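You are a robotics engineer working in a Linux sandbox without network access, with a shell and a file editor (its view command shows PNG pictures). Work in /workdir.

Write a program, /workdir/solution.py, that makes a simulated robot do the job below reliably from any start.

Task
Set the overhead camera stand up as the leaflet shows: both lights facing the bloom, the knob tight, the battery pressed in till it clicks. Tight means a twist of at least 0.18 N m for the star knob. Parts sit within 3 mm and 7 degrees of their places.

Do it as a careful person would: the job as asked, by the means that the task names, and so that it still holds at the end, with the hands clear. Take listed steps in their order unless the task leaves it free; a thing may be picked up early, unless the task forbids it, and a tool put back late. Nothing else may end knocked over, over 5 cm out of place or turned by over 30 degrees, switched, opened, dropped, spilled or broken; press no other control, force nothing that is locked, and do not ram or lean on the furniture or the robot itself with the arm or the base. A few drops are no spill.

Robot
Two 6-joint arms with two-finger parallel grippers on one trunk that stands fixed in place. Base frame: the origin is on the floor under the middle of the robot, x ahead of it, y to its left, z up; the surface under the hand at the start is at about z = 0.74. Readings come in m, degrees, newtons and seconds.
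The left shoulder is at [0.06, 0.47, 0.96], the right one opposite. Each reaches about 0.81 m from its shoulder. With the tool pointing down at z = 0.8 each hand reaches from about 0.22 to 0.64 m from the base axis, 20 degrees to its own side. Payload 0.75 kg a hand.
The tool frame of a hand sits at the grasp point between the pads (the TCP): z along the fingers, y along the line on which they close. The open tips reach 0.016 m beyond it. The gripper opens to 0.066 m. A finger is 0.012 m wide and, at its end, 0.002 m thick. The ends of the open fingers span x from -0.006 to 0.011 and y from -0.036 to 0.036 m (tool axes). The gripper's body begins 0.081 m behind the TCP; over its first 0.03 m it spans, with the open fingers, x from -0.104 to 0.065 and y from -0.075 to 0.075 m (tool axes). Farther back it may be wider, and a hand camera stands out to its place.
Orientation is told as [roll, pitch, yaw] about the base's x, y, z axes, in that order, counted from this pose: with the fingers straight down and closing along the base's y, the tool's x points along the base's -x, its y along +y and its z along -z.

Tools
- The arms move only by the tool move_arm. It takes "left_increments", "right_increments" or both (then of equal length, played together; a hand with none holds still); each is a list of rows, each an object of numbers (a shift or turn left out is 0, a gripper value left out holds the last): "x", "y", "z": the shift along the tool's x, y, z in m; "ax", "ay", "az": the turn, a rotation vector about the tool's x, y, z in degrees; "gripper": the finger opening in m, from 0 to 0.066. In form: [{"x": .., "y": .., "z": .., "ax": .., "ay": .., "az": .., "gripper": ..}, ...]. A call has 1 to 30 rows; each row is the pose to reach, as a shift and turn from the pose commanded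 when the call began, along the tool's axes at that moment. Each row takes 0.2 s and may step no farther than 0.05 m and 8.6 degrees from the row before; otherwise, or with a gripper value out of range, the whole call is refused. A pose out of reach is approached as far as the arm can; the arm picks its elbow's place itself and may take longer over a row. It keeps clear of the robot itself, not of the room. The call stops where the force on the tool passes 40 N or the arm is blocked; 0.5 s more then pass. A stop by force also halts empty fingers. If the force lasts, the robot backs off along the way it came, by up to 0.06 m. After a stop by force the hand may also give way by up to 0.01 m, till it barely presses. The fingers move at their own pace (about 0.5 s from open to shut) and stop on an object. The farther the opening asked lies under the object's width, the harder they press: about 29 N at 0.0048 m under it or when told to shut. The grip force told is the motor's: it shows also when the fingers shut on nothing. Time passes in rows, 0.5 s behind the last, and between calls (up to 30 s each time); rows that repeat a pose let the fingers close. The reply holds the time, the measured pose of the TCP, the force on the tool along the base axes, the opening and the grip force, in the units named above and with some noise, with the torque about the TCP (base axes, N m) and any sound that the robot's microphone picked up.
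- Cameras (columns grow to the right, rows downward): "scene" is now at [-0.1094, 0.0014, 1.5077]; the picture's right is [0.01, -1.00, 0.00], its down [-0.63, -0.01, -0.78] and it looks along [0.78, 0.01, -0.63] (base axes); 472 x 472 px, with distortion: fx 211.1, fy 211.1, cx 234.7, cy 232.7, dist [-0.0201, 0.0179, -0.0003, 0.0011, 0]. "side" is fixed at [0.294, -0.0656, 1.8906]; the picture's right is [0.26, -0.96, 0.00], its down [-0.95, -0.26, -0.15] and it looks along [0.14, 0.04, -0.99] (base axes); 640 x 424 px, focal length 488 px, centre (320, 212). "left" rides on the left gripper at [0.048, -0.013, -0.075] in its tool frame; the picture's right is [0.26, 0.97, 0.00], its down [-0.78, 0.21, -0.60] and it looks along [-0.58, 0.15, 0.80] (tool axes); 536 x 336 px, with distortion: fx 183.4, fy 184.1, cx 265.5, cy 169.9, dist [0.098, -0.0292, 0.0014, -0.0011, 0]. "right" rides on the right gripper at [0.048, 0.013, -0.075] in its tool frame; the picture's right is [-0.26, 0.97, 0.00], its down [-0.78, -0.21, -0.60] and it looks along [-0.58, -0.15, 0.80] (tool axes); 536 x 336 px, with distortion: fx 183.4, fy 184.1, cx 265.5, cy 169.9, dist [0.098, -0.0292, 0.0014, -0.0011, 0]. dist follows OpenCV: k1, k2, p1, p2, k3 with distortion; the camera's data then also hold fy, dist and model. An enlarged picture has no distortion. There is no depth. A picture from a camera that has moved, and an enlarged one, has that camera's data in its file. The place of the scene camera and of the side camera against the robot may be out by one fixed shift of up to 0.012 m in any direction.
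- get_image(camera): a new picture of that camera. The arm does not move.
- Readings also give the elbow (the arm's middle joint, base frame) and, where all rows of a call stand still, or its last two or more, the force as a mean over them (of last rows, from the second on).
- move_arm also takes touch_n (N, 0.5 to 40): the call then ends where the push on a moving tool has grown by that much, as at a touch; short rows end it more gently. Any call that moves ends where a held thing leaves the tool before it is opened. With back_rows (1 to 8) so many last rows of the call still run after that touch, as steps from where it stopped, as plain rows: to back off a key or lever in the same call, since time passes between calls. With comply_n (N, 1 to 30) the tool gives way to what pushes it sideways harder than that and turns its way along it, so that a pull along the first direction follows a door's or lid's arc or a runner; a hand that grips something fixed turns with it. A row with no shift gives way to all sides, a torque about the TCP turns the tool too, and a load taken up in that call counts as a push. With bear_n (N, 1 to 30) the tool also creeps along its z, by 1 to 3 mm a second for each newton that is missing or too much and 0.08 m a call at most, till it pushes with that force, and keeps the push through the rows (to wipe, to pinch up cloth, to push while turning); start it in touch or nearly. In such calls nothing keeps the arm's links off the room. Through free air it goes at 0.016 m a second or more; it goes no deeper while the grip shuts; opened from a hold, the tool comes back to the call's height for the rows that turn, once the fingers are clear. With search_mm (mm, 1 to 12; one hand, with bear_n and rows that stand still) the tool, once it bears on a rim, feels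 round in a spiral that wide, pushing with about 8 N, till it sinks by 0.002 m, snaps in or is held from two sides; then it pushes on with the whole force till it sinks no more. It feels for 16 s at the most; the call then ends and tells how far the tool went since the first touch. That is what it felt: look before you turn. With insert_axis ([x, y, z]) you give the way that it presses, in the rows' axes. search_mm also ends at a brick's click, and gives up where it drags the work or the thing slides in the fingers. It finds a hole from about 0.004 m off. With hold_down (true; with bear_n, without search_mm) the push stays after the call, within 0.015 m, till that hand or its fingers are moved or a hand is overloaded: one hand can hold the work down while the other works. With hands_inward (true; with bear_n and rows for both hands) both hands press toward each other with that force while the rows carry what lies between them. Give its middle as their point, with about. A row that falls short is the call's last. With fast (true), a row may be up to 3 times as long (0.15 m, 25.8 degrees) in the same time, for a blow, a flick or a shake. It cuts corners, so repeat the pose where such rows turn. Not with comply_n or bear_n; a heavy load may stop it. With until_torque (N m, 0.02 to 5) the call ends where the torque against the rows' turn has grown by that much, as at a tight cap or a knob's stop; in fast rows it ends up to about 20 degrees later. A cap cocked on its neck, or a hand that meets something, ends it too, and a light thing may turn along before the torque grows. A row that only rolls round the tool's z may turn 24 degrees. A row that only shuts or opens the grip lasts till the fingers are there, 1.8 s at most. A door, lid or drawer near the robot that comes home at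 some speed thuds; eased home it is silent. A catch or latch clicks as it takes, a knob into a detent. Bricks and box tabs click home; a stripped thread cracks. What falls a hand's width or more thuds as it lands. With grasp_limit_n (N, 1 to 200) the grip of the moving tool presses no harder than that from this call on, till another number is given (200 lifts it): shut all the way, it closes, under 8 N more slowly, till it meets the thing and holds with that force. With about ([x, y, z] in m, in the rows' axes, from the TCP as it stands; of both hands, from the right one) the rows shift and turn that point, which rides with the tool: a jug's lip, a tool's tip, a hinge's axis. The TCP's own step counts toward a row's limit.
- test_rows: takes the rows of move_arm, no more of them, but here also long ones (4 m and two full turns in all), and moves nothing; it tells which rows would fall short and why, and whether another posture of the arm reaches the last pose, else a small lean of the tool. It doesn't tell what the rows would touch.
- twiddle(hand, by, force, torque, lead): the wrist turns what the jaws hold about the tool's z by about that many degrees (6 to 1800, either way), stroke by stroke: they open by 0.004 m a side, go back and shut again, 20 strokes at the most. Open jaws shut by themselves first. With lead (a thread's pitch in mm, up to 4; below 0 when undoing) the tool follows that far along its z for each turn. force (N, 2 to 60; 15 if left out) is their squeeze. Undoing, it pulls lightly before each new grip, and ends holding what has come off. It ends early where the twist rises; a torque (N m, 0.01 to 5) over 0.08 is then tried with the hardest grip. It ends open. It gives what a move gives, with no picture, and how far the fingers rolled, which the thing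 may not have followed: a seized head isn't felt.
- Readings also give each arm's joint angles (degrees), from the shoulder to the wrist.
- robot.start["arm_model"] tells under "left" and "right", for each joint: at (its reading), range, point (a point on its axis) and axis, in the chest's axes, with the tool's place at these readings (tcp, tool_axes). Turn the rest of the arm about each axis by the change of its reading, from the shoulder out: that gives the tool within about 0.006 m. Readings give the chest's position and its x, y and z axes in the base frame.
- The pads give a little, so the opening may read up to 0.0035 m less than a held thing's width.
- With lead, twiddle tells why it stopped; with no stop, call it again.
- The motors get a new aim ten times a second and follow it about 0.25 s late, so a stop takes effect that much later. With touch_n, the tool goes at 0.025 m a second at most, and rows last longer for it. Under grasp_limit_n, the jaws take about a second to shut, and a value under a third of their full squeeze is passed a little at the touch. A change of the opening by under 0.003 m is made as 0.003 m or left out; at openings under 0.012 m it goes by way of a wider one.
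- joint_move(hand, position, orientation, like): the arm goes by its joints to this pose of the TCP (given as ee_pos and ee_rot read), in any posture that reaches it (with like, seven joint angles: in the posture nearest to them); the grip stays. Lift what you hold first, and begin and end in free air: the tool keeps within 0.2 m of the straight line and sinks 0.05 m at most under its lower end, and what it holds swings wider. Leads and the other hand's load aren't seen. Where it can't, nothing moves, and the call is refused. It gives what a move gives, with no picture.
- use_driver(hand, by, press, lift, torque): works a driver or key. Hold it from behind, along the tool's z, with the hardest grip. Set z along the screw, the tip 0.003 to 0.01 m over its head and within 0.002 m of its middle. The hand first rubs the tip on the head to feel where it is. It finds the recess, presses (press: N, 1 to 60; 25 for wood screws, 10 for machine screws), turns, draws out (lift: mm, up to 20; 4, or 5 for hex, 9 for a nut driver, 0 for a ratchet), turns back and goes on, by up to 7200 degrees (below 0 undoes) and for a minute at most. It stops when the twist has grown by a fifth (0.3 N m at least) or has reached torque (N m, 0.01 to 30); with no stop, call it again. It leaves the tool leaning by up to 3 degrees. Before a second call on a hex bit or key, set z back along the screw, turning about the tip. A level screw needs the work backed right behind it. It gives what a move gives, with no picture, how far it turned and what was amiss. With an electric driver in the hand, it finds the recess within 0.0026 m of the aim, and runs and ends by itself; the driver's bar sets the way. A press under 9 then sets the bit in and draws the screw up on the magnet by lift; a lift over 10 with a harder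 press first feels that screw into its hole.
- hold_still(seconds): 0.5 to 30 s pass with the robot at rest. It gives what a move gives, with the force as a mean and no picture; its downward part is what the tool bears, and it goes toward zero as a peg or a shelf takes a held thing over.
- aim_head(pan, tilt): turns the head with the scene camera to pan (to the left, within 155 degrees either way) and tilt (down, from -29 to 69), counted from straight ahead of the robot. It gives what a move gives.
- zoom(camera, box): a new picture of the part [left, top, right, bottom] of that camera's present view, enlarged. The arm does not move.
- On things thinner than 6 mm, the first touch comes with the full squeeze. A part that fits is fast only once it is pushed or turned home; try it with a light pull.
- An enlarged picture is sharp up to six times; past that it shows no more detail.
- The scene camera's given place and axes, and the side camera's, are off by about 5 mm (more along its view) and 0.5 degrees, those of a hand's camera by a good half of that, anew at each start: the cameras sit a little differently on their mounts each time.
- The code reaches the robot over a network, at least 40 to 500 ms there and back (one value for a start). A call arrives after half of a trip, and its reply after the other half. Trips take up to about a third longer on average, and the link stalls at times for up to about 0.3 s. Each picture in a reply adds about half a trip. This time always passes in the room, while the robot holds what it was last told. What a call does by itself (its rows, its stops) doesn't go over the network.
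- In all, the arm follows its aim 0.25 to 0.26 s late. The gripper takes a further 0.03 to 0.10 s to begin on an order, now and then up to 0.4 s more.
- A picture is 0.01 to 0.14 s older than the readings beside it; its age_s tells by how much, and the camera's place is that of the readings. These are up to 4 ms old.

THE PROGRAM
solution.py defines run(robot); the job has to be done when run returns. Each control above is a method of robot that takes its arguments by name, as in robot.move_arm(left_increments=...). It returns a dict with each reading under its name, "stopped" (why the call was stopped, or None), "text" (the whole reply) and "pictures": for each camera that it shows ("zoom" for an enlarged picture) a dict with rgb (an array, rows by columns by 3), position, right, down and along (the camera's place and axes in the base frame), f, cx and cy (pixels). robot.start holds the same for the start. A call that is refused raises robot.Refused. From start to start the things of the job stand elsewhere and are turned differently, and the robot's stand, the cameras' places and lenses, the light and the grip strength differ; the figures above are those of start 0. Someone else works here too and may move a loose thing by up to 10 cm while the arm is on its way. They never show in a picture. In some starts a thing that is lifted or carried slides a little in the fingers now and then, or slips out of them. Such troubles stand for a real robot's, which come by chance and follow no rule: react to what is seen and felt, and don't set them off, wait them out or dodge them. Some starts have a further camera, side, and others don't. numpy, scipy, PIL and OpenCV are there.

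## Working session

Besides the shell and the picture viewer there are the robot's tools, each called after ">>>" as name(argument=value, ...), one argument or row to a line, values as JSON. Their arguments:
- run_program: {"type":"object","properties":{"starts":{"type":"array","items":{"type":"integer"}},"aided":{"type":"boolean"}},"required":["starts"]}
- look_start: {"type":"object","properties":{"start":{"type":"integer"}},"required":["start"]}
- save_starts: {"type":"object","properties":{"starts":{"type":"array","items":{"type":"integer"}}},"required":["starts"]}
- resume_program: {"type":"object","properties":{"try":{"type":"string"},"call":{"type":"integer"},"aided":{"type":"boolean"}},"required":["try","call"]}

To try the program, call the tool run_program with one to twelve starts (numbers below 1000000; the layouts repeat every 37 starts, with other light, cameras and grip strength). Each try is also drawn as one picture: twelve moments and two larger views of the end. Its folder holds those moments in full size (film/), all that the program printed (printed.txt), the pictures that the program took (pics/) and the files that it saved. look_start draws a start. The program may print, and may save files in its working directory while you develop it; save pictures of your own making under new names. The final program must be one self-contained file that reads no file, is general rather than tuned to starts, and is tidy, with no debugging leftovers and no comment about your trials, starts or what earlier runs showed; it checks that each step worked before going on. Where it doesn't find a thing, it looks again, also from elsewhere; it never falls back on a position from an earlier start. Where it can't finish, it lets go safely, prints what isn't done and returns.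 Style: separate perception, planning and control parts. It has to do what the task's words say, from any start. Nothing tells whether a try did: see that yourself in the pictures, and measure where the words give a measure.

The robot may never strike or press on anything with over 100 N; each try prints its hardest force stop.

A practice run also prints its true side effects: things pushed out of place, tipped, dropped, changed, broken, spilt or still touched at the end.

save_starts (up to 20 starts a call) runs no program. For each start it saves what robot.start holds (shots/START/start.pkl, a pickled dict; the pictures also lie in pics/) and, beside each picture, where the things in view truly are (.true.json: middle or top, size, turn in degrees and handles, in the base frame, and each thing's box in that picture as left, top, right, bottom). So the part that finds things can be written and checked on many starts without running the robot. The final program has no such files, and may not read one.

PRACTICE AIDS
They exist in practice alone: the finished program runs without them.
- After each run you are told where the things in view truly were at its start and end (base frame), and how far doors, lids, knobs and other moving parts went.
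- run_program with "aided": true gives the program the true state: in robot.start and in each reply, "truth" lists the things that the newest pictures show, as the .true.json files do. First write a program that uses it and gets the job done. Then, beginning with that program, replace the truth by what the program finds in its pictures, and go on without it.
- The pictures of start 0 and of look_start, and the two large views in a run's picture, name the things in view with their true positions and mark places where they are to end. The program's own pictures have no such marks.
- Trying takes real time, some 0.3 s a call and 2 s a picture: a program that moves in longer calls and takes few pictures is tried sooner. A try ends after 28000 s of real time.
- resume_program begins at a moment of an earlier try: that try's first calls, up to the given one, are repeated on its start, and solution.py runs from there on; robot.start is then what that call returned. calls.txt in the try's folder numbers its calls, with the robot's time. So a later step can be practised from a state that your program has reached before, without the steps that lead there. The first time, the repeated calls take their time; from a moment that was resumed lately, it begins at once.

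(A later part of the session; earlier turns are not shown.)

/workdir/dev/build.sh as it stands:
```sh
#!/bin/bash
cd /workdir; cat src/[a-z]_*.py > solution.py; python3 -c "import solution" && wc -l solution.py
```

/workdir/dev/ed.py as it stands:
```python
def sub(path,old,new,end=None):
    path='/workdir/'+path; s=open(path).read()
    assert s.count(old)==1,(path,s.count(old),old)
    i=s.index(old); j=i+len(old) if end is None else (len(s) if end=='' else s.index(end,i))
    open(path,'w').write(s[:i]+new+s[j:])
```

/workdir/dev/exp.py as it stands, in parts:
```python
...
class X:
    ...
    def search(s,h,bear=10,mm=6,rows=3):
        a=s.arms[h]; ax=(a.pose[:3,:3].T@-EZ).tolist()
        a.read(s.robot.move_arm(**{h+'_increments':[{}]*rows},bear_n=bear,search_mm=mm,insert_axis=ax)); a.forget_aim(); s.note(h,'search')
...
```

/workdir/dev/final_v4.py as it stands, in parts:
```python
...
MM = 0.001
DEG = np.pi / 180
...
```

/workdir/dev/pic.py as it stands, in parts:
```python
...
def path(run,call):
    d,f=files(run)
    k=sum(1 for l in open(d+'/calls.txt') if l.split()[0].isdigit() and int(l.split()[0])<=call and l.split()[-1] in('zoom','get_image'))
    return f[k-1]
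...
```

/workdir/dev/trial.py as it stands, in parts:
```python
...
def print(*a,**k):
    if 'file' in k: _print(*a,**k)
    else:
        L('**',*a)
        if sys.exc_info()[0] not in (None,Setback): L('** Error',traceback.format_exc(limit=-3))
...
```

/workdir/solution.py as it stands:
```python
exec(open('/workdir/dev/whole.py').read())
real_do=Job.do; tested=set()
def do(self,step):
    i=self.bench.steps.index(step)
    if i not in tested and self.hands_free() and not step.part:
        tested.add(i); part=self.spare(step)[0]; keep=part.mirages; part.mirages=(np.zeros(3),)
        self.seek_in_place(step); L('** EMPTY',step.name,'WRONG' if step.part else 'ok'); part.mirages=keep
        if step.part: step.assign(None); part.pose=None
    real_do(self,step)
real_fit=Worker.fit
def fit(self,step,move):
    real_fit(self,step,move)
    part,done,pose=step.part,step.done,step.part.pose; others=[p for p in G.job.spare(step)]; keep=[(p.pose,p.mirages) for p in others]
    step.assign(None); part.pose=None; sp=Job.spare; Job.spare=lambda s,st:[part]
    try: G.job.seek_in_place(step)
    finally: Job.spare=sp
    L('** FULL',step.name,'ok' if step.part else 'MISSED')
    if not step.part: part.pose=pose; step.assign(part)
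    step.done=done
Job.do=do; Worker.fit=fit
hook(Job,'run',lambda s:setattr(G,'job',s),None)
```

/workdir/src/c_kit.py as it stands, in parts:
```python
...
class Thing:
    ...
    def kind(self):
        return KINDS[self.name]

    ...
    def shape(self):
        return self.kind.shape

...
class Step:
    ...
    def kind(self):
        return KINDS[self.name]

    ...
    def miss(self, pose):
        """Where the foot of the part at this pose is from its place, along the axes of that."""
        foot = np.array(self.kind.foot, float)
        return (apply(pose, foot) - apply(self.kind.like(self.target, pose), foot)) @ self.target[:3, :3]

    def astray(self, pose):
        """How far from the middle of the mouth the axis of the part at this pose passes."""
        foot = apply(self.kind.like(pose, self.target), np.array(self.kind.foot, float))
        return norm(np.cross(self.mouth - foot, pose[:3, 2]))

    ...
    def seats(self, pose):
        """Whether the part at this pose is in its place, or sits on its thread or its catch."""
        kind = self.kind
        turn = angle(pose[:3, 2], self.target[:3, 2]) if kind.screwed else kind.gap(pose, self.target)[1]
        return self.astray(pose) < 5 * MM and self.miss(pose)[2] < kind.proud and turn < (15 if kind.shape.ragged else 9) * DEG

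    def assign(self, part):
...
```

```bash
cd /workdir; for r in runs/078_*; do echo $r; grep "\*\*" $r/log.txt | grep -v "inspect\|touch" | sed 's/^.*\*\* //' | cut -c1-110 | tr '\n' ';'; echo; done
```

```text
runs/078_start353
EMPTY plinth ok;FULL plinth ok;EMPTY bloom ok;FULL bloom ok;EMPTY light ok;FULL light ok;EMPTY light ok;FULL light ok;EMPTY column ok;FULL column ok;EMPTY boom ok;FULL boom ok;EMPTY knob ok;FULL knob ok;EMPTY counterweight ok;FULL counterweight ok;EMPTY camera ok;FULL camera ok;EMPTY battery WRONG;FULL battery ok;EMPTY microphone ok;FULL microphone ok;left: [];
runs/078_start356
EMPTY plinth ok;FULL plinth ok;EMPTY bloom ok;FULL bloom ok;EMPTY light ok;FULL light ok;EMPTY light ok;FULL light ok;EMPTY column ok;Setback: the column is not where it was.;FULL column ok;EMPTY boom ok;FULL boom ok;EMPTY knob ok;FULL knob ok;EMPTY counterweight ok;FULL counterweight ok;EMPTY camera ok;FULL camera ok;EMPTY battery WRONG;FULL battery ok;EMPTY microphone ok;Setback: the microphone is not where it was.;FULL microphone ok;left: [];
runs/078_start361
EMPTY plinth ok;FULL plinth ok;EMPTY bloom ok;FULL bloom ok;EMPTY light ok;FULL light ok;EMPTY light ok;FULL light ok;EMPTY column ok;FULL column ok;EMPTY boom ok;FULL boom ok;EMPTY knob ok;FULL knob ok;EMPTY counterweight ok;FULL counterweight ok;EMPTY camera ok;FULL camera ok;EMPTY battery ok;FULL battery ok;EMPTY microphone ok;FULL microphone ok;left: [];
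runs/078_start363
EMPTY plinth ok;Setback: the plinth is not where it was.;FULL plinth ok;EMPTY bloom ok;FULL bloom ok;EMPTY light ok;FULL light ok;EMPTY light ok;FULL light ok;EMPTY column ok;FULL column ok;EMPTY boom ok;FULL boom ok;EMPTY knob ok;FULL knob ok;EMPTY counterweight ok;FULL counterweight ok;EMPTY camera ok;FULL camera ok;EMPTY battery ok;FULL battery ok;EMPTY microphone ok;FULL microphone ok;left: [];
runs/078_start368
EMPTY plinth ok;Setback: the plinth did not come along.;FULL plinth ok;EMPTY bloom ok;FULL bloom ok;EMPTY light ok;FULL light ok;EMPTY light ok;FULL light ok;EMPTY column ok;FULL column ok;EMPTY boom ok;FULL boom ok;EMPTY knob ok;Setback: the knob is not where it was.;FULL knob ok;EMPTY counterweight ok;FULL counterweight ok;EMPTY camera ok;FULL camera ok;EMPTY battery WRONG;FULL battery ok;EMPTY microphone ok;FULL microphone ok;left: [];
runs/078_start369
EMPTY plinth ok;FULL plinth ok;EMPTY bloom ok;FULL bloom ok;EMPTY light ok;FULL light ok;EMPTY light ok;FULL light ok;EMPTY column ok;FULL column ok;EMPTY boom ok;Setback: the left arm stopped in row 9 (left hand): the held thing left the tool; the commanded pose is now th;FULL boom ok;EMPTY knob ok;FULL knob ok;EMPTY counterweight ok;FULL counterweight ok;EMPTY camera ok;FULL camera ok;EMPTY battery WRONG;FULL battery ok;EMPTY microphone ok;FULL microphone ok;left: [];
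```

```bash
cd /workdir; for r in runs/078_*; do grep -B4 "EMPTY battery\|FULL battery" $r/log.txt | grep "refit\|  joint\|EMPTY\|FULL" | cut -c1-130 | sed 's/| camera.*//' ; done; sed -n 155,178p src/c_kit.py; echo; for r in runs/078_*; do grep -B4 "\*\* EMPTY" $r/log.txt | grep refit | awk '{printf "%s ", $5}'; echo -n " || ";  grep -B4 "\*\* FULL" $r/log.txt | grep refit | awk '{printf "%s ", $5}'; echo; done
```

```text
 841 1032s    refit measure_joint 0.20 REGAIN | battery s0.95 n168 d[  0.2   0.2 -19.    0.1  -0.3   0.3] 
 841 1032s   joint battery [  0.2   0.2 -15. ] [ 0.4 -0.3  0.3] entry 16 gap 0.0 [err [-66.2 259.  161.8] tilt 1/90]
 841 1032s ** EMPTY battery WRONG
 908 1129s    refit measure_joint 0.83 REGAIN | battery s0.88 n330 d[-0.2  0.1 -4.  -0.9  0.2  0.2] 
 908 1129s   joint battery [-0.2 -0.1 -0.2] [-1.1  0.3  0.2] entry 16 gap 0.0 [err [-4.9 -5.4  0.7] tilt 1/1]
 908 1129s ** FULL battery ok
 877 1002s    refit measure_joint 0.11 REGAIN | battery s0.96 n129 d[  0.2   0.4 -19.1   0.6  -0.5  -0.6] 
 877 1003s   joint battery [  0.2   0.7 -15.1] [ 0.8 -0.5 -0.5] entry 16 gap 0.0 [err [-50.8 355.2 163.6] tilt 1/90]
 877 1003s ** EMPTY battery WRONG
 935 1082s    refit measure_joint 0.84 | battery s0.88 n342 d[-0.1 -0.1 -4.1 -1.1  0.5  0.7] 
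 935 1082s   joint battery [-0.1 -0.5 -0.1] [-1.2  0.5  0.7] entry 16 gap 0.0 [err [-1.3 -4.6  0.2] tilt 0/1]
 935 1082s ** FULL battery ok
 922 1079s    refit measure_joint 0.05 FAIL REGAIN | battery s0.33 n117 d[  1.6  -8.7 -29.6  38.5 -20.9 -24.8] 
 922 1079s   joint battery [-0.  0.  4.] [0. 0. 0.] entry 16 gap 0.0 [err [-110.2  336.1  183.3] tilt 0/90]
 922 1079s ** EMPTY battery ok
 999 1182s    refit measure_joint 0.74 | battery s0.86 n344 d[-0.   0.  -4.1 -1.   0.2  0.4] 
 999 1182s   joint battery [ 0.1 -0.4 -0.1] [-1.   0.3  0.4] entry 16 gap 0.0 [err [-1.2 -0.2  0.4] tilt 1/1]
 999 1182s ** FULL battery ok
 914 1073s    refit measure_joint 0.26 REGAIN | battery s0.57 n163 d[ -2.  -11.6 -23.7  44.7 -15.2 -13.7] 
 914 1073s   joint battery [  2.9  -1.4 -14.5] [ 44.9 -15.3 -13.7] entry 16 gap 0.0 [err [ 50.4 206.  176.1] tilt 48/90]
 914 1073s ** EMPTY battery ok
 970 1153s    refit measure_joint 0.72 | battery s0.90 n344 d[-0.2  0.1 -4.1 -0.3  0.4  0.2] 
 970 1153s   joint battery [-0.3  0.1 -0.2] [-0.3  0.3  0.1] entry 16 gap 0.0 [err [6.7 2.9 0.9] tilt 1/1]
 970 1153s ** FULL battery ok
 989 1207s    refit measure_joint 0.18 REGAIN | battery s0.95 n168 d[  0.1   0.2 -19.    0.5  -0.2   0.5] 
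 989 1207s   joint battery [  0.1   0.3 -15. ] [ 0.5 -0.2  0.5] entry 16 gap 0.0 [err [-113.   217.5  164.3] tilt 1/90]
 989 1207s ** EMPTY battery WRONG
1047 1282s    refit measure_joint 0.83 | battery s0.93 n328 d[-0.1 -0.  -4.  -1.  -0.2  0.9] 
1047 1282s   joint battery [-0.  -0.2  0. ] [-0.8 -0.2  0.9] entry 16 gap 0.0 [err [ 3.   0.5 -0. ] tilt 1/1]
1047 1282s ** FULL battery ok
 861 1000s    refit measure_joint 0.22 REGAIN | battery s0.97 n168 d[  0.1   0.4 -19.3   0.2   0.    0.5] 
 861 1000s   joint battery [  0.1   0.2 -15. ] [ 0.3 -0.2  0.4] entry 16 gap 0.0 [err [-245.1  333.3  164.4] tilt 1/90]
 861 1000s ** EMPTY battery WRONG
 924 1089s    refit measure_joint 0.74 | battery s0.85 n344 d[-0.2 -0.1 -4.  -0.7  0.3 -0.7] 
 924 1089s   joint battery [-0.2 -0.3 -0.2] [-1.   0.2 -0.8] entry 16 gap 0.0 [err [ 3.3 -0.1  0.8] tilt 1/1]
 924 1089s ** FULL battery ok

def camera_kind():
    shape = Shape(2).box((52, 36), (14, 46), 'white').cylinder(24, (0, 14), 'dark').rectangle((29, 15), 46)
    for y in (-18, 18):
        shape.loop([(-20.2, y, 18), (20.2, y, 18), (20.2, y, 42), (-20.2, y, 42)])
        shape.patch((-20.2, y - 0.1, 18), (20.2, y + 0.1, 42), 'dark')
    shape.patch((-14.5, -7.5, 45.9), (14.5, 7.5, 46), 'hollow')
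    pinches = [Pinch((0, 0, z), axis, width, cost) for z, cost in ((30, 0), (37, 0.2)) for axis, width in ((EX, 52), (EY, 36))]
    return Kind(shape.finish(), 2, (EZ, -EZ, EX, EY), pinches + [Pinch((0, 0, 23), EZ, 46, 2)], entry=14 * MM)


def battery_kind():
    shape = Shape(1.5).box((28, 14), (0, 25), 'teal').box((28, 14), (25, 31), 'dark', foot=False)
    pinches = [Pinch((0, 0, z), axis, width, cost) for z, cost in ((25, 0), (18, 0), (8, 1)) for axis, width in ((EX, 28), (EY, 14))]
    pinches += [Pinch((x, 0, 15.5), EZ, 31, 1 + x / 10) for x in (0, 6)]
    return Kind(shape.finish(), 2, (EZ, -EZ, EX, EY), pinches, entry=16 * MM, proud=8 * MM, clicks=True)


def microphone_kind():
    shape = Shape(1.5).turned([(4, 0), (6, 2), (6, 10)], 'steel', rims=(0,)).cylinder(14, (10, 32), 'dark', rims=(0,))
    shape.turned([(18, 32), (21, 34), (21, 53), (17, 57), (8, 60)], 'dark')
    pinches = [Pinch((0, 0, 21), EX, 14, 0.2), Pinch((0, 0, 42), EX, 21), Pinch((0, 0, 30), EZ, 60, 6, (5, 3))]
    return Kind(shape.finish(), 0, (EY,), pinches, entry=10 * MM)


-0.45 -1.36 -0.91 -0.51 -0.29 -0.34 -0.21 -0.27 -0.26 0.20 0.05  || 0.80 1.13 0.77 0.67 0.49 0.87 0.59 0.76 0.61 0.83 0.63 
-0.84 -0.62 -0.46 -0.53 -0.32 -0.26 -0.34 -0.22 -0.26 0.11 -0.17  || 0.77 1.22 0.86 0.66 0.44 0.77 0.67 1.01 0.78 0.84 0.64 
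-0.84 -0.85 -0.40 -0.39 -0.33 -0.37 -0.26 -0.22 -0.30 0.05 -0.12  || 0.71 1.30 0.80 0.80 0.51 0.79 0.69 1.06 0.72 0.74 0.50 
-0.50 -0.89 -0.38 -0.45 -0.26 -0.29 -0.25 -0.13 -0.24 0.26 -0.13  || 0.77 1.32 0.73 0.74 0.44 0.85 0.66 0.79 0.66 0.72 0.59 
-0.80 -0.67 -0.53 -0.48 -0.23 -0.29 -0.25 -0.26 -0.17 0.18 -0.35  || 0.78 1.29 0.82 0.74 0.49 0.83 0.65 0.72 0.57 0.83 0.58 
-0.85 -0.69 -0.46 -0.44 -0.27 -0.34 -0.40 -0.39 -0.32 0.22 -0.21  || 0.77 1.29 0.80 0.66 0.36 0.90 0.42 0.59 0.69 0.74 0.60 
```

```bash
cd /workdir; python3 - <<'E'
import glob,re,collections
D=collections.defaultdict(list)
for f in glob.glob('runs/0[5-7]*/log.txt'):
    for l in open(f):
        m=re.search(r'joint (\w+) \[([^\]]*)\].*gap 0\.0',l)
        if m and 'refit' not in l: D[m[1]].append(float(m[2].split()[2]))
for k,v in D.items(): print(k,len(v),sorted(v)[:8])
E
python3 - <<'E'
import sys; sys.path.insert(0,'/workdir/dev')
from ed import sub
sub('src/c_kit.py','''        return self.astray(pose) < 5 * MM and self.miss(pose)[2] < kind.proud and turn < (15 if kind.shape.ragged else 9) * DEG
''','''        level = -8 * MM < self.miss(pose)[2] < kind.proud
        return level and self.astray(pose) < 5 * MM and turn < (15 if kind.shape.ragged else 9) * DEG
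''')
E
dev/build.sh; cp solution.py dev/final_v5.py; md5sum solution.py; diff dev/final_v4.py solution.py
```

```text
column 82 [-0.4, -0.2, -0.1, -0.1, 0.0, -0.0, -0.0, -0.0]
boom 77 [1.2, 1.2, 1.3, 1.3, 1.4, 1.4, 1.5, 1.5]
knob 74 [5.2, 5.4, 5.5, 5.5, 5.6, 6.1, 6.6, 6.7]
plinth 73 [-0.3, -0.1, -0.1, -0.1, -0.1, 0.1, 0.1, 0.1]
bloom 130 [0.8, 0.8, 0.8, 0.9, 0.9, 1.0, 1.0, 1.0]
light 308 [-0.5, -0.4, -0.3, -0.2, -0.2, -0.2, -0.1, -0.1]
counterweight 160 [-1.1, -0.5, -0.5, -0.4, -0.2, -0.2, -0.2, -0.2]
camera 73 [-2.1, -0.9, -0.8, -0.7, -0.7, -0.5, -0.4, -0.2]
microphone 137 [-1.5, -1.4, -1.2, -1.2, -1.2, -1.1, -1.1, -1.1]
battery 27 [-15.1, -15.0, -15.0, -15.0, -14.5, -0.2, -0.2, -0.2]
2929 solution.py
09358eba08cacaeaabdc1d90c31794ab  solution.py
614a615
>     begun: bool = False         # whether a part has been brought to its place
649c650,651
<         return self.astray(pose) < 5 * MM and self.miss(pose)[2] < kind.proud and turn < (15 if kind.shape.ragged else 9) * DEG
---
>         level = -8 * MM < self.miss(pose)[2] < kind.proud
>         return level and self.astray(pose) < 5 * MM and turn < (15 if kind.shape.ragged else 9) * DEG
2158a2161,2166
>     def get_set(self, opening):
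>         """Sets the opening that the empty fingers are to take on during the next move."""
>         if self.load:
>             raise Setback(f'the {self.hand} hand is not free')
>         self.opening = opening
> 
2247c2255,2257
<             poses = [*poses, *(moved(first.pose, -drop * MM * EZ) for drop in (6, 12, 18))]
---
>             held = any(arm.load is thing for arm in self.arms.values())
>             slide = max(held * 0.6 * np.ptp(apply(first.pose, thing.shape.skin)[:, 2]), 20 * MM)
>             poses = [*poses, *(moved(first.pose, -drop * EZ) for drop in np.arange(6 * MM, slide, 6 * MM))]
2405c2415
<             arm.opening = OPEN
---
>             arm.get_set(OPEN)
2444c2454
<         arm.opening = opening
---
>         arm.get_set(opening)
2465a2476
>         """Grips a part and lifts it clear. One that slides in the fingers is lifted farther or, if it has hardly risen, left."""
2470,2472c2481,2494
<         arm.straight(moved(arm.pose, (part.kind.entry + LIFT) * EZ), pace=5 * MM)
<         if arm.gap < width - 4 * MM or not self.eyes.measure_load(arm):
<             raise Setback(f'the {part.name} did not come along')
---
>         start, lift, risen = part.middle[2], part.kind.entry + LIFT, 0
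>         for _ in range(3):
>             arm.straight(moved(arm.pose, (lift - risen) * EZ), pace=5 * MM)
>             if arm.gap < 3 * MM or not self.eyes.measure_load(arm):
>                 break
>             risen = part.middle[2] - start
>             if risen < part.kind.entry / 2:
>                 arm.straight(moved(arm.pose, -risen * EZ), pace=2 * MM, learn=False)
>                 self.let_go(arm, move.opening)
>             if not arm.load or arm.gap < width - 4 * MM:
>                 break
>             if risen > lift - LIFT / 2:
>                 return
>         raise Setback(f'the {part.name} did not come along')
2642c2664
<         arm.opening = opening
---
>         arm.get_set(opening)
2744a2767,2769
>     def hands_free(self):
>         return not any(arm.load for arm in self.arms.values())
> 
2751a2777,2778
>             if arm.load:
>                 self.eyes.measure_load(arm)
2772c2799
<         """Slides the base to where the arms can work on it, taking loose parts out of its way first."""
---
>         """Slides the base to where the arms can work on it, taking loose parts out of its way first. It needs both hands free."""
2775c2802
<             if awkwardness(base.pose[None], self.room)[0] < slack:
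---
>             if awkwardness(base.pose[None], self.room)[0] < slack or not self.hands_free():
2850a2878,2890
>     def spare(self, step):
>         return [part for part in self.bench.parts if part.name == step.name and not part.parent]
> 
>     def seek_in_place(self, step):
>         """A part that went missing as it was being fitted may have fallen into its place. If so, it counts as fitted."""
>         part = next((part for part in self.spare(step) if part.pose is None or part.mirages), None)
>         if part:
>             last_known, part.pose = part.pose, moved(step.target, step.kind.proud / 2 * EZ)
>             step.assign(part)
>             if not self.worker.inspect(step):
>                 step.assign(None)
>                 part.pose, step.begun = last_known, False
> 
2853c2893
<         spare = [part for part in self.bench.parts if part.name == step.name and not part.parent]
---
>         spare = self.spare(step)
2862a2903,2904
>         if step.begun and not step.part and self.hands_free():
>             self.seek_in_place(step)
2872a2915
>             step.begun = True
```

>>> run_program(
  starts=[372,373,374,375,376,377,378,379],
)

```text
start 372: the program ran to its end; ended at 1901 s after 954 calls; force stops 0; side effects: none; picture: runs/079_start372/film.png
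truly, at the start (base frame, m): camera stand base middle [0.484, 0.099, 0.762], turned 172.0 degrees; turntable plinth middle [0.303, 0.358, 0.768], turned -89.0 degrees; sample bloom middle [0.302, 0.443, 0.769], turned -89.0 degrees; mini panel light middle [0.368, -0.44, 0.748], turned -42.0 degrees; mini panel light middle [0.475, -0.31, 0.791], turned -90.0 degrees; square column middle [0.482, 0.395, 0.845], turned -89.0 degrees; boom arm middle [0.398, 0.514, 0.772], turned -89.0 degrees; counterweight middle [0.37, 0.324, 0.768], turned -166.0 degrees; cube camera middle [0.34, -0.195, 0.767], turned -90.0 degrees; microphone middle [0.409, -0.419, 0.751], turned 33.0 degrees; star knob middle [0.466, 0.334, 0.771], turned 149.0 degrees; camera battery middle [0.298, -0.169, 0.765], turned -109.0 degrees; camera gear board middle [0.405, -0.25, 0.753], turned -90.0 degrees; stand parts board middle [0.402, 0.434, 0.764], turned -89.0 degrees; camera stand leaflet middle [0.763, -0.218, 0.873], turned -93.0 degrees
truly, at the end (base frame, m): camera stand base middle [0.368, 0.029, 0.762], turned -29.0 degrees; turntable plinth middle [0.349, -0.006, 0.76], turned -34.0 degrees; sample bloom middle [0.348, -0.005, 0.781], turned -62.0 degrees; mini panel light middle [0.266, 0.041, 0.799], turned -29.0 degrees; mini panel light middle [0.432, -0.052, 0.799], turned 150.0 degrees; square column middle [0.4, 0.085, 0.837], turned -119.0 degrees; boom arm middle [0.385, 0.06, 0.914], turned -30.0 degrees; counterweight middle [0.427, 0.133, 0.923], turned 151.0 degrees; cube camera middle [0.346, -0.007, 0.919], turned -30.0 degrees; microphone middle [0.372, 0.039, 0.93], turned 30.0 degrees; star knob middle [0.399, 0.084, 0.926], turned -141.0 degrees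; camera battery middle [0.346, -0.007, 0.942], turned 151.0 degrees; stand parts board middle [0.402, 0.434, 0.764], turned -89.0 degrees
Setback: the counterweight is not where it was.
The stand is set up.

start 373: the program ran to its end; ended at 1696 s after 864 calls; force stops 0; side effects: none; picture: runs/079_start373/film.png
truly, at the start (base frame, m): camera stand base middle [0.459, 0.068, 0.762], turned 28.0 degrees; turntable plinth middle [0.353, 0.366, 0.768], turned -94.0 degrees; sample bloom middle [0.358, 0.45, 0.769], turned -94.0 degrees; mini panel light middle [0.552, -0.181, 0.791], turned -100.0 degrees; mini panel light middle [0.478, -0.355, 0.766], turned 85.0 degrees; square column middle [0.535, 0.389, 0.845], turned -94.0 degrees; boom arm middle [0.46, 0.514, 0.772], turned -94.0 degrees; counterweight middle [0.457, 0.446, 0.768], turned -35.0 degrees; cube camera middle [0.317, -0.383, 0.763], turned 38.0 degrees; microphone middle [0.388, -0.413, 0.75], turned -52.0 degrees; star knob middle [0.538, 0.324, 0.771], turned 169.0 degrees; camera battery middle [0.325, -0.144, 0.754], turned 127.0 degrees; camera gear board middle [0.472, -0.227, 0.753], turned -100.0 degrees; stand parts board middle [0.457, 0.434, 0.764], turned -94.0 degrees
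truly, at the end (base frame, m): camera stand base middle [0.374, -0.001, 0.762], turned -13.0 degrees; turntable plinth middle [0.365, -0.039, 0.76], turned 93.0 degrees; sample bloom middle [0.365, -0.039, 0.781], turned 84.0 degrees; mini panel light middle [0.458, -0.06, 0.799], turned 167.0 degrees; mini panel light middle [0.272, -0.019, 0.799], turned -13.0 degrees; square column middle [0.388, 0.062, 0.837], turned -102.0 degrees; boom arm middle [0.381, 0.035, 0.914], turned -12.0 degrees; counterweight middle [0.399, 0.116, 0.922], turned -66.0 degrees; cube camera middle [0.364, -0.041, 0.92], turned 166.0 degrees; microphone middle [0.376, 0.011, 0.931], turned 84.0 degrees; star knob middle [0.388, 0.062, 0.925], turned -124.0 degrees; camera battery middle [0.364, -0.041, 0.943], turned -14.0 degrees
The stand is set up.

start 374: the program ran to its end; ended at 1753 s after 932 calls; force stops 0; side effects: none; picture: runs/079_start374/film.png
truly, at the start (base frame, m): camera stand base middle [0.529, -0.015, 0.762], turned -86.0 degrees; turntable plinth middle [0.361, 0.267, 0.768], turned -87.0 degrees; sample bloom middle [0.357, 0.352, 0.769], turned -87.0 degrees; mini panel light middle [0.531, -0.245, 0.791], turned -84.0 degrees; mini panel light middle [0.543, -0.364, 0.791], turned -84.0 degrees; square column middle [0.539, 0.311, 0.845], turned -87.0 degrees; boom arm middle [0.451, 0.427, 0.772], turned -87.0 degrees; counterweight middle [0.426, 0.289, 0.768], turned 16.0 degrees; cube camera middle [0.41, -0.483, 0.763], turned -88.0 degrees; microphone middle [0.551, -0.494, 0.75], turned 46.0 degrees; star knob middle [0.676, 0.247, 0.753], turned 167.0 degrees; camera battery middle [0.454, -0.421, 0.765],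 turned 31.0 degrees; camera gear board middle [0.468, -0.312, 0.753], turned -84.0 degrees; camera stand leaflet middle [0.772, -0.32, 0.873], turned -95.0 degrees; stand parts board middle [0.457, 0.347, 0.764], turned -87.0 degrees; blue linen napkin middle [0.627, -0.61, 0.76], its own corners [[0.614, -0.612, 0.741], [0.555, -0.666, 0.741], [0.644, -0.642, 0.787], [0.743, -0.587, 0.741]], 16% lying open
truly, at the end (base frame, m): camera stand base middle [0.373, -0.024, 0.762], turned -5.0 degrees; turntable plinth middle [0.369, -0.064, 0.76], turned 149.0 degrees; sample bloom middle [0.369, -0.063, 0.781], turned -4.0 degrees; mini panel light middle [0.464, -0.072, 0.799], turned 174.0 degrees; mini panel light middle [0.275, -0.055, 0.799], turned -5.0 degrees; square column middle [0.379, 0.04, 0.837], turned -5.0 degrees; boom arm middle [0.376, 0.012, 0.914], turned -6.0 degrees; counterweight middle [0.385, 0.095, 0.923], turned -4.0 degrees; cube camera middle [0.367, -0.066, 0.919], turned -6.0 degrees; microphone middle [0.374, -0.013, 0.93], turned 77.0 degrees; star knob middle [0.379, 0.039, 0.925], turned 65.0 degrees; camera battery middle [0.367, -0.066, 0.942], turned 176.0 degrees
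Setback: the knob is not where it was.
The stand is set up.

start 375: the program ran to its end; ended at 1482 s after 836 calls; force stops 0; side effects: none; picture: runs/079_start375/film.png
truly, at the start (base frame, m): camera stand base middle [0.444, -0.032, 0.762], turned -22.0 degrees; turntable plinth middle [0.355, 0.215, 0.768], turned -90.0 degrees; sample bloom middle [0.355, 0.3, 0.769], turned -90.0 degrees; mini panel light middle [0.377, -0.466, 0.748], turned 20.0 degrees; mini panel light middle [0.429, -0.553, 0.748], turned 40.0 degrees; square column middle [0.535, 0.25, 0.845], turned -90.0 degrees; boom arm middle [0.452, 0.37, 0.772], turned -90.0 degrees; counterweight middle [0.422, 0.27, 0.768], turned 141.0 degrees; cube camera middle [0.505, -0.482, 0.763], turned -81.0 degrees; microphone middle [0.562, -0.486, 0.75], turned 122.0 degrees; star knob middle [0.413, 0.439, 0.753], turned -9.0 degrees; camera battery middle [0.326, -0.337, 0.765], turned 158.0 degrees; camera gear board middle [0.425, -0.314, 0.753], turned -94.0 degrees; stand parts board middle [0.455, 0.29, 0.764], turned -90.0 degrees
truly, at the end (base frame, m): camera stand base middle [0.377, -0.017, 0.762], turned -12.0 degrees; turntable plinth middle [0.368, -0.056, 0.76], turned -38.0 degrees; sample bloom middle [0.367, -0.057, 0.781], turned -13.0 degrees; mini panel light middle [0.275, -0.036, 0.799], turned -12.0 degrees; mini panel light middle [0.461, -0.076, 0.799], turned 168.0 degrees; square column middle [0.39, 0.046, 0.837], turned -12.0 degrees; boom arm middle [0.384, 0.018, 0.914], turned -13.0 degrees; counterweight middle [0.402, 0.099, 0.923], turned 159.0 degrees; cube camera middle [0.366, -0.057, 0.92], turned -13.0 degrees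; microphone middle [0.378, -0.006, 0.93], turned 65.0 degrees; star knob middle [0.39, 0.045, 0.925], turned 60.0 degrees; camera battery middle [0.365, -0.057, 0.943], turned 168.0 degrees
The stand is set up.

start 376: the program ran to its end; ended at 1532 s after 832 calls; force stops 0; side effects: none; picture: runs/079_start376/film.png
truly, at the start (base frame, m): camera stand base middle [0.554, 0.052, 0.762], turned 102.0 degrees; turntable plinth middle [0.364, 0.359, 0.768], turned -85.0 degrees; sample bloom middle [0.356, 0.444, 0.769], turned -85.0 degrees; mini panel light middle [0.609, -0.381, 0.748], turned 174.0 degrees; mini panel light middle [0.335, -0.164, 0.766], turned 110.0 degrees; square column middle [0.54, 0.41, 0.845], turned -85.0 degrees; boom arm middle [0.374, 0.573, 0.768], turned 119.0 degrees; counterweight middle [0.632, 0.344, 0.757], turned -91.0 degrees; cube camera middle [0.306, -0.29, 0.763], turned 16.0 degrees; microphone middle [0.43, -0.376, 0.75], turned 82.0 degrees; star knob middle [0.493, 0.344, 0.771], turned 64.0 degrees; camera battery middle [0.304, -0.356, 0.747], turned 125.0 degrees; camera gear board middle [0.467, -0.225, 0.753], turned -88.0 degrees; stand parts board middle [0.457, 0.443, 0.764], turned -85.0 degrees
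truly, at the end (base frame, m): camera stand base middle [0.355, -0.007, 0.762], turned -3.0 degrees; turntable plinth middle [0.353, -0.047, 0.76], turned 102.0 degrees; sample bloom middle [0.353, -0.046, 0.781], turned 100.0 degrees; mini panel light middle [0.258, -0.041, 0.799], turned -3.0 degrees; mini panel light middle [0.448, -0.053, 0.799], turned 176.0 degrees; square column middle [0.359, 0.057, 0.837], turned -93.0 degrees; boom arm middle [0.357, 0.029, 0.914], turned -4.0 degrees; counterweight middle [0.363, 0.112, 0.923], turned 20.0 degrees; cube camera middle [0.353, -0.048, 0.92], turned -4.0 degrees; microphone middle [0.355, 0.004, 0.93], turned 79.0 degrees; star knob middle [0.359, 0.056, 0.925], turned 124.0 degrees; camera battery middle [0.353, -0.049, 0.942], turned -3.0 degrees
The stand is set up.

start 377: the program ran to its end; ended at 1980 s after 962 calls; force stops 0; side effects: none; picture: runs/079_start377/film.png
truly, at the start (base frame, m): camera stand base middle [0.452, 0.024, 0.762], turned -83.0 degrees; turntable plinth middle [0.363, 0.284, 0.768], turned -85.0 degrees; sample bloom middle [0.356, 0.369, 0.769], turned -85.0 degrees; mini panel light middle [0.379, -0.451, 0.748], turned -5.0 degrees; mini panel light middle [0.503, -0.456, 0.748], turned -35.0 degrees; square column middle [0.54, 0.333, 0.845], turned -85.0 degrees; boom arm middle [0.425, 0.479, 0.772], turned -67.0 degrees; counterweight middle [0.617, 0.306, 0.759], turned -56.0 degrees; cube camera middle [0.437, -0.224, 0.767], turned -79.0 degrees; microphone middle [0.319, -0.373, 0.75], turned 2.0 degrees; star knob middle [0.59, 0.393, 0.771], turned -75.0 degrees; camera battery middle [0.496, -0.36, 0.765], turned 109.0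 degrees; stand parts board middle [0.457, 0.367, 0.764], turned -85.0 degrees; camera gear board middle [0.511, -0.265, 0.753], turned -79.0 degrees
truly, at the end (base frame, m): camera stand base middle [0.387, 0.028, 0.762], turned -33.0 degrees; turntable plinth middle [0.365, -0.005, 0.76], turned -127.0 degrees; sample bloom middle [0.365, -0.004, 0.781], turned -63.0 degrees; mini panel light middle [0.445, -0.057, 0.799], turned 147.0 degrees; mini panel light middle [0.285, 0.046, 0.799], turned -33.0 degrees; square column middle [0.422, 0.082, 0.837], turned -123.0 degrees; boom arm middle [0.407, 0.06, 0.914], turned -34.0 degrees; counterweight middle [0.453, 0.129, 0.922], turned 179.0 degrees; cube camera middle [0.364, -0.005, 0.921], turned -34.0 degrees; microphone middle [0.392, 0.039, 0.931], turned -130.0 degrees; star knob middle [0.422, 0.082, 0.925], turned -24.0 degrees; camera battery middle [0.363, -0.005, 0.943], turned 146.0 degrees
The stand is set up.

start 378: the program ran to its end; ended at 1862 s after 993 calls; force stops 0; side effects: none; picture: runs/079_start378/film.png
truly, at the start (base frame, m): camera stand base middle [0.526, -0.049, 0.762], turned 174.0 degrees; turntable plinth middle [0.371, 0.171, 0.768], turned -78.0 degrees; sample bloom middle [0.354, 0.254, 0.769], turned -78.0 degrees; mini panel light middle [0.447, -0.608, 0.748], turned 86.0 degrees; mini panel light middle [0.494, -0.64, 0.758], turned 8.0 degrees; square column middle [0.541, 0.241, 0.845], turned -78.0 degrees; boom arm middle [0.436, 0.342, 0.772], turned -78.0 degrees; counterweight middle [0.46, 0.218, 0.768], turned -25.0 degrees; cube camera middle [0.31, -0.373, 0.765], turned -157.0 degrees; microphone middle [0.502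, -0.536, 0.75], turned -109.0 degrees; star knob middle [0.454, 0.281, 0.771], turned 127.0 degrees; camera battery middle [0.372, -0.477, 0.765], turned 14.0 degrees; camera gear board middle [0.455, -0.4, 0.753], turned -90.0 degrees; stand parts board middle [0.454, 0.264, 0.764], turned -78.0 degrees; camera stand leaflet middle [0.821, -0.306, 0.873], turned -91.0 degrees
truly, at the end (base frame, m): camera stand base middle [0.358, -0.015, 0.762], turned -9.0 degrees; turntable plinth middle [0.351, -0.054, 0.76], turned -128.0 degrees; sample bloom middle [0.351, -0.054, 0.781], turned -143.0 degrees; mini panel light middle [0.445, -0.07, 0.799], turned 171.0 degrees; mini panel light middle [0.258, -0.039, 0.799], turned -9.0 degrees; square column middle [0.368, 0.048, 0.837], turned -99.0 degrees; boom arm middle [0.363, 0.02, 0.914], turned -10.0 degrees; counterweight middle [0.377, 0.103, 0.923], turned -54.0 degrees; cube camera middle [0.35, -0.057, 0.92], turned 171.0 degrees; microphone middle [0.358, -0.004, 0.93], turned 105.0 degrees; star knob middle [0.368, 0.047, 0.925], turned 179.0 degrees; camera battery middle [0.35, -0.057, 0.942], turned 171.0 degrees
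Setback: the battery is not where it was.
The stand is set up.

start 379: the program ran to its end; ended at 1550 s after 875 calls; force stops 0; side effects: none; picture: runs/079_start379/film.png
truly, at the start (base frame, m): camera stand base middle [0.409, 0.079, 0.762], turned 176.0 degrees; turntable plinth middle [0.31, 0.321, 0.768], turned -88.0 degrees; sample bloom middle [0.307, 0.406, 0.769], turned -88.0 degrees; mini panel light middle [0.505, -0.169, 0.791], turned -88.0 degrees; mini panel light middle [0.44, -0.415, 0.748], turned 143.0 degrees; square column middle [0.489, 0.363, 0.845], turned -88.0 degrees; boom arm middle [0.402, 0.48, 0.772], turned -88.0 degrees; counterweight middle [0.441, 0.295, 0.768], turned -40.0 degrees; cube camera middle [0.334, -0.414, 0.763], turned 174.0 degrees; microphone middle [0.39, -0.123, 0.769], turned -89.0 degrees; star knob middle [0.409, 0.541, 0.753], turned 109.0 degrees; camera battery middle [0.494, -0.332, 0.765], turned 39.0 degrees; camera gear board middle [0.437, -0.232, 0.753], turned -88.0 degrees; stand parts board middle [0.407, 0.4, 0.764], turned -88.0 degrees
truly, at the end (base frame, m): camera stand base middle [0.361, 0.025, 0.762], turned -21.0 degrees; turntable plinth middle [0.346, -0.012, 0.76], turned -25.0 degrees; sample bloom middle [0.346, -0.012, 0.781], turned -12.0 degrees; mini panel light middle [0.435, -0.045, 0.799], turned 159.0 degrees; mini panel light middle [0.257, 0.021, 0.799], turned -21.0 degrees; square column middle [0.383, 0.085, 0.837], turned -111.0 degrees; boom arm middle [0.373, 0.059, 0.914], turned -21.0 degrees; counterweight middle [0.403, 0.137, 0.923], turned -65.0 degrees; cube camera middle [0.345, -0.013, 0.92], turned -21.0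 degrees; microphone middle [0.364, 0.036, 0.93], turned -78.0 degrees; star knob middle [0.383, 0.084, 0.925], turned 111.0 degrees; camera battery middle [0.345, -0.014, 0.942], turned 160.0 degrees
The stand is set up.
```

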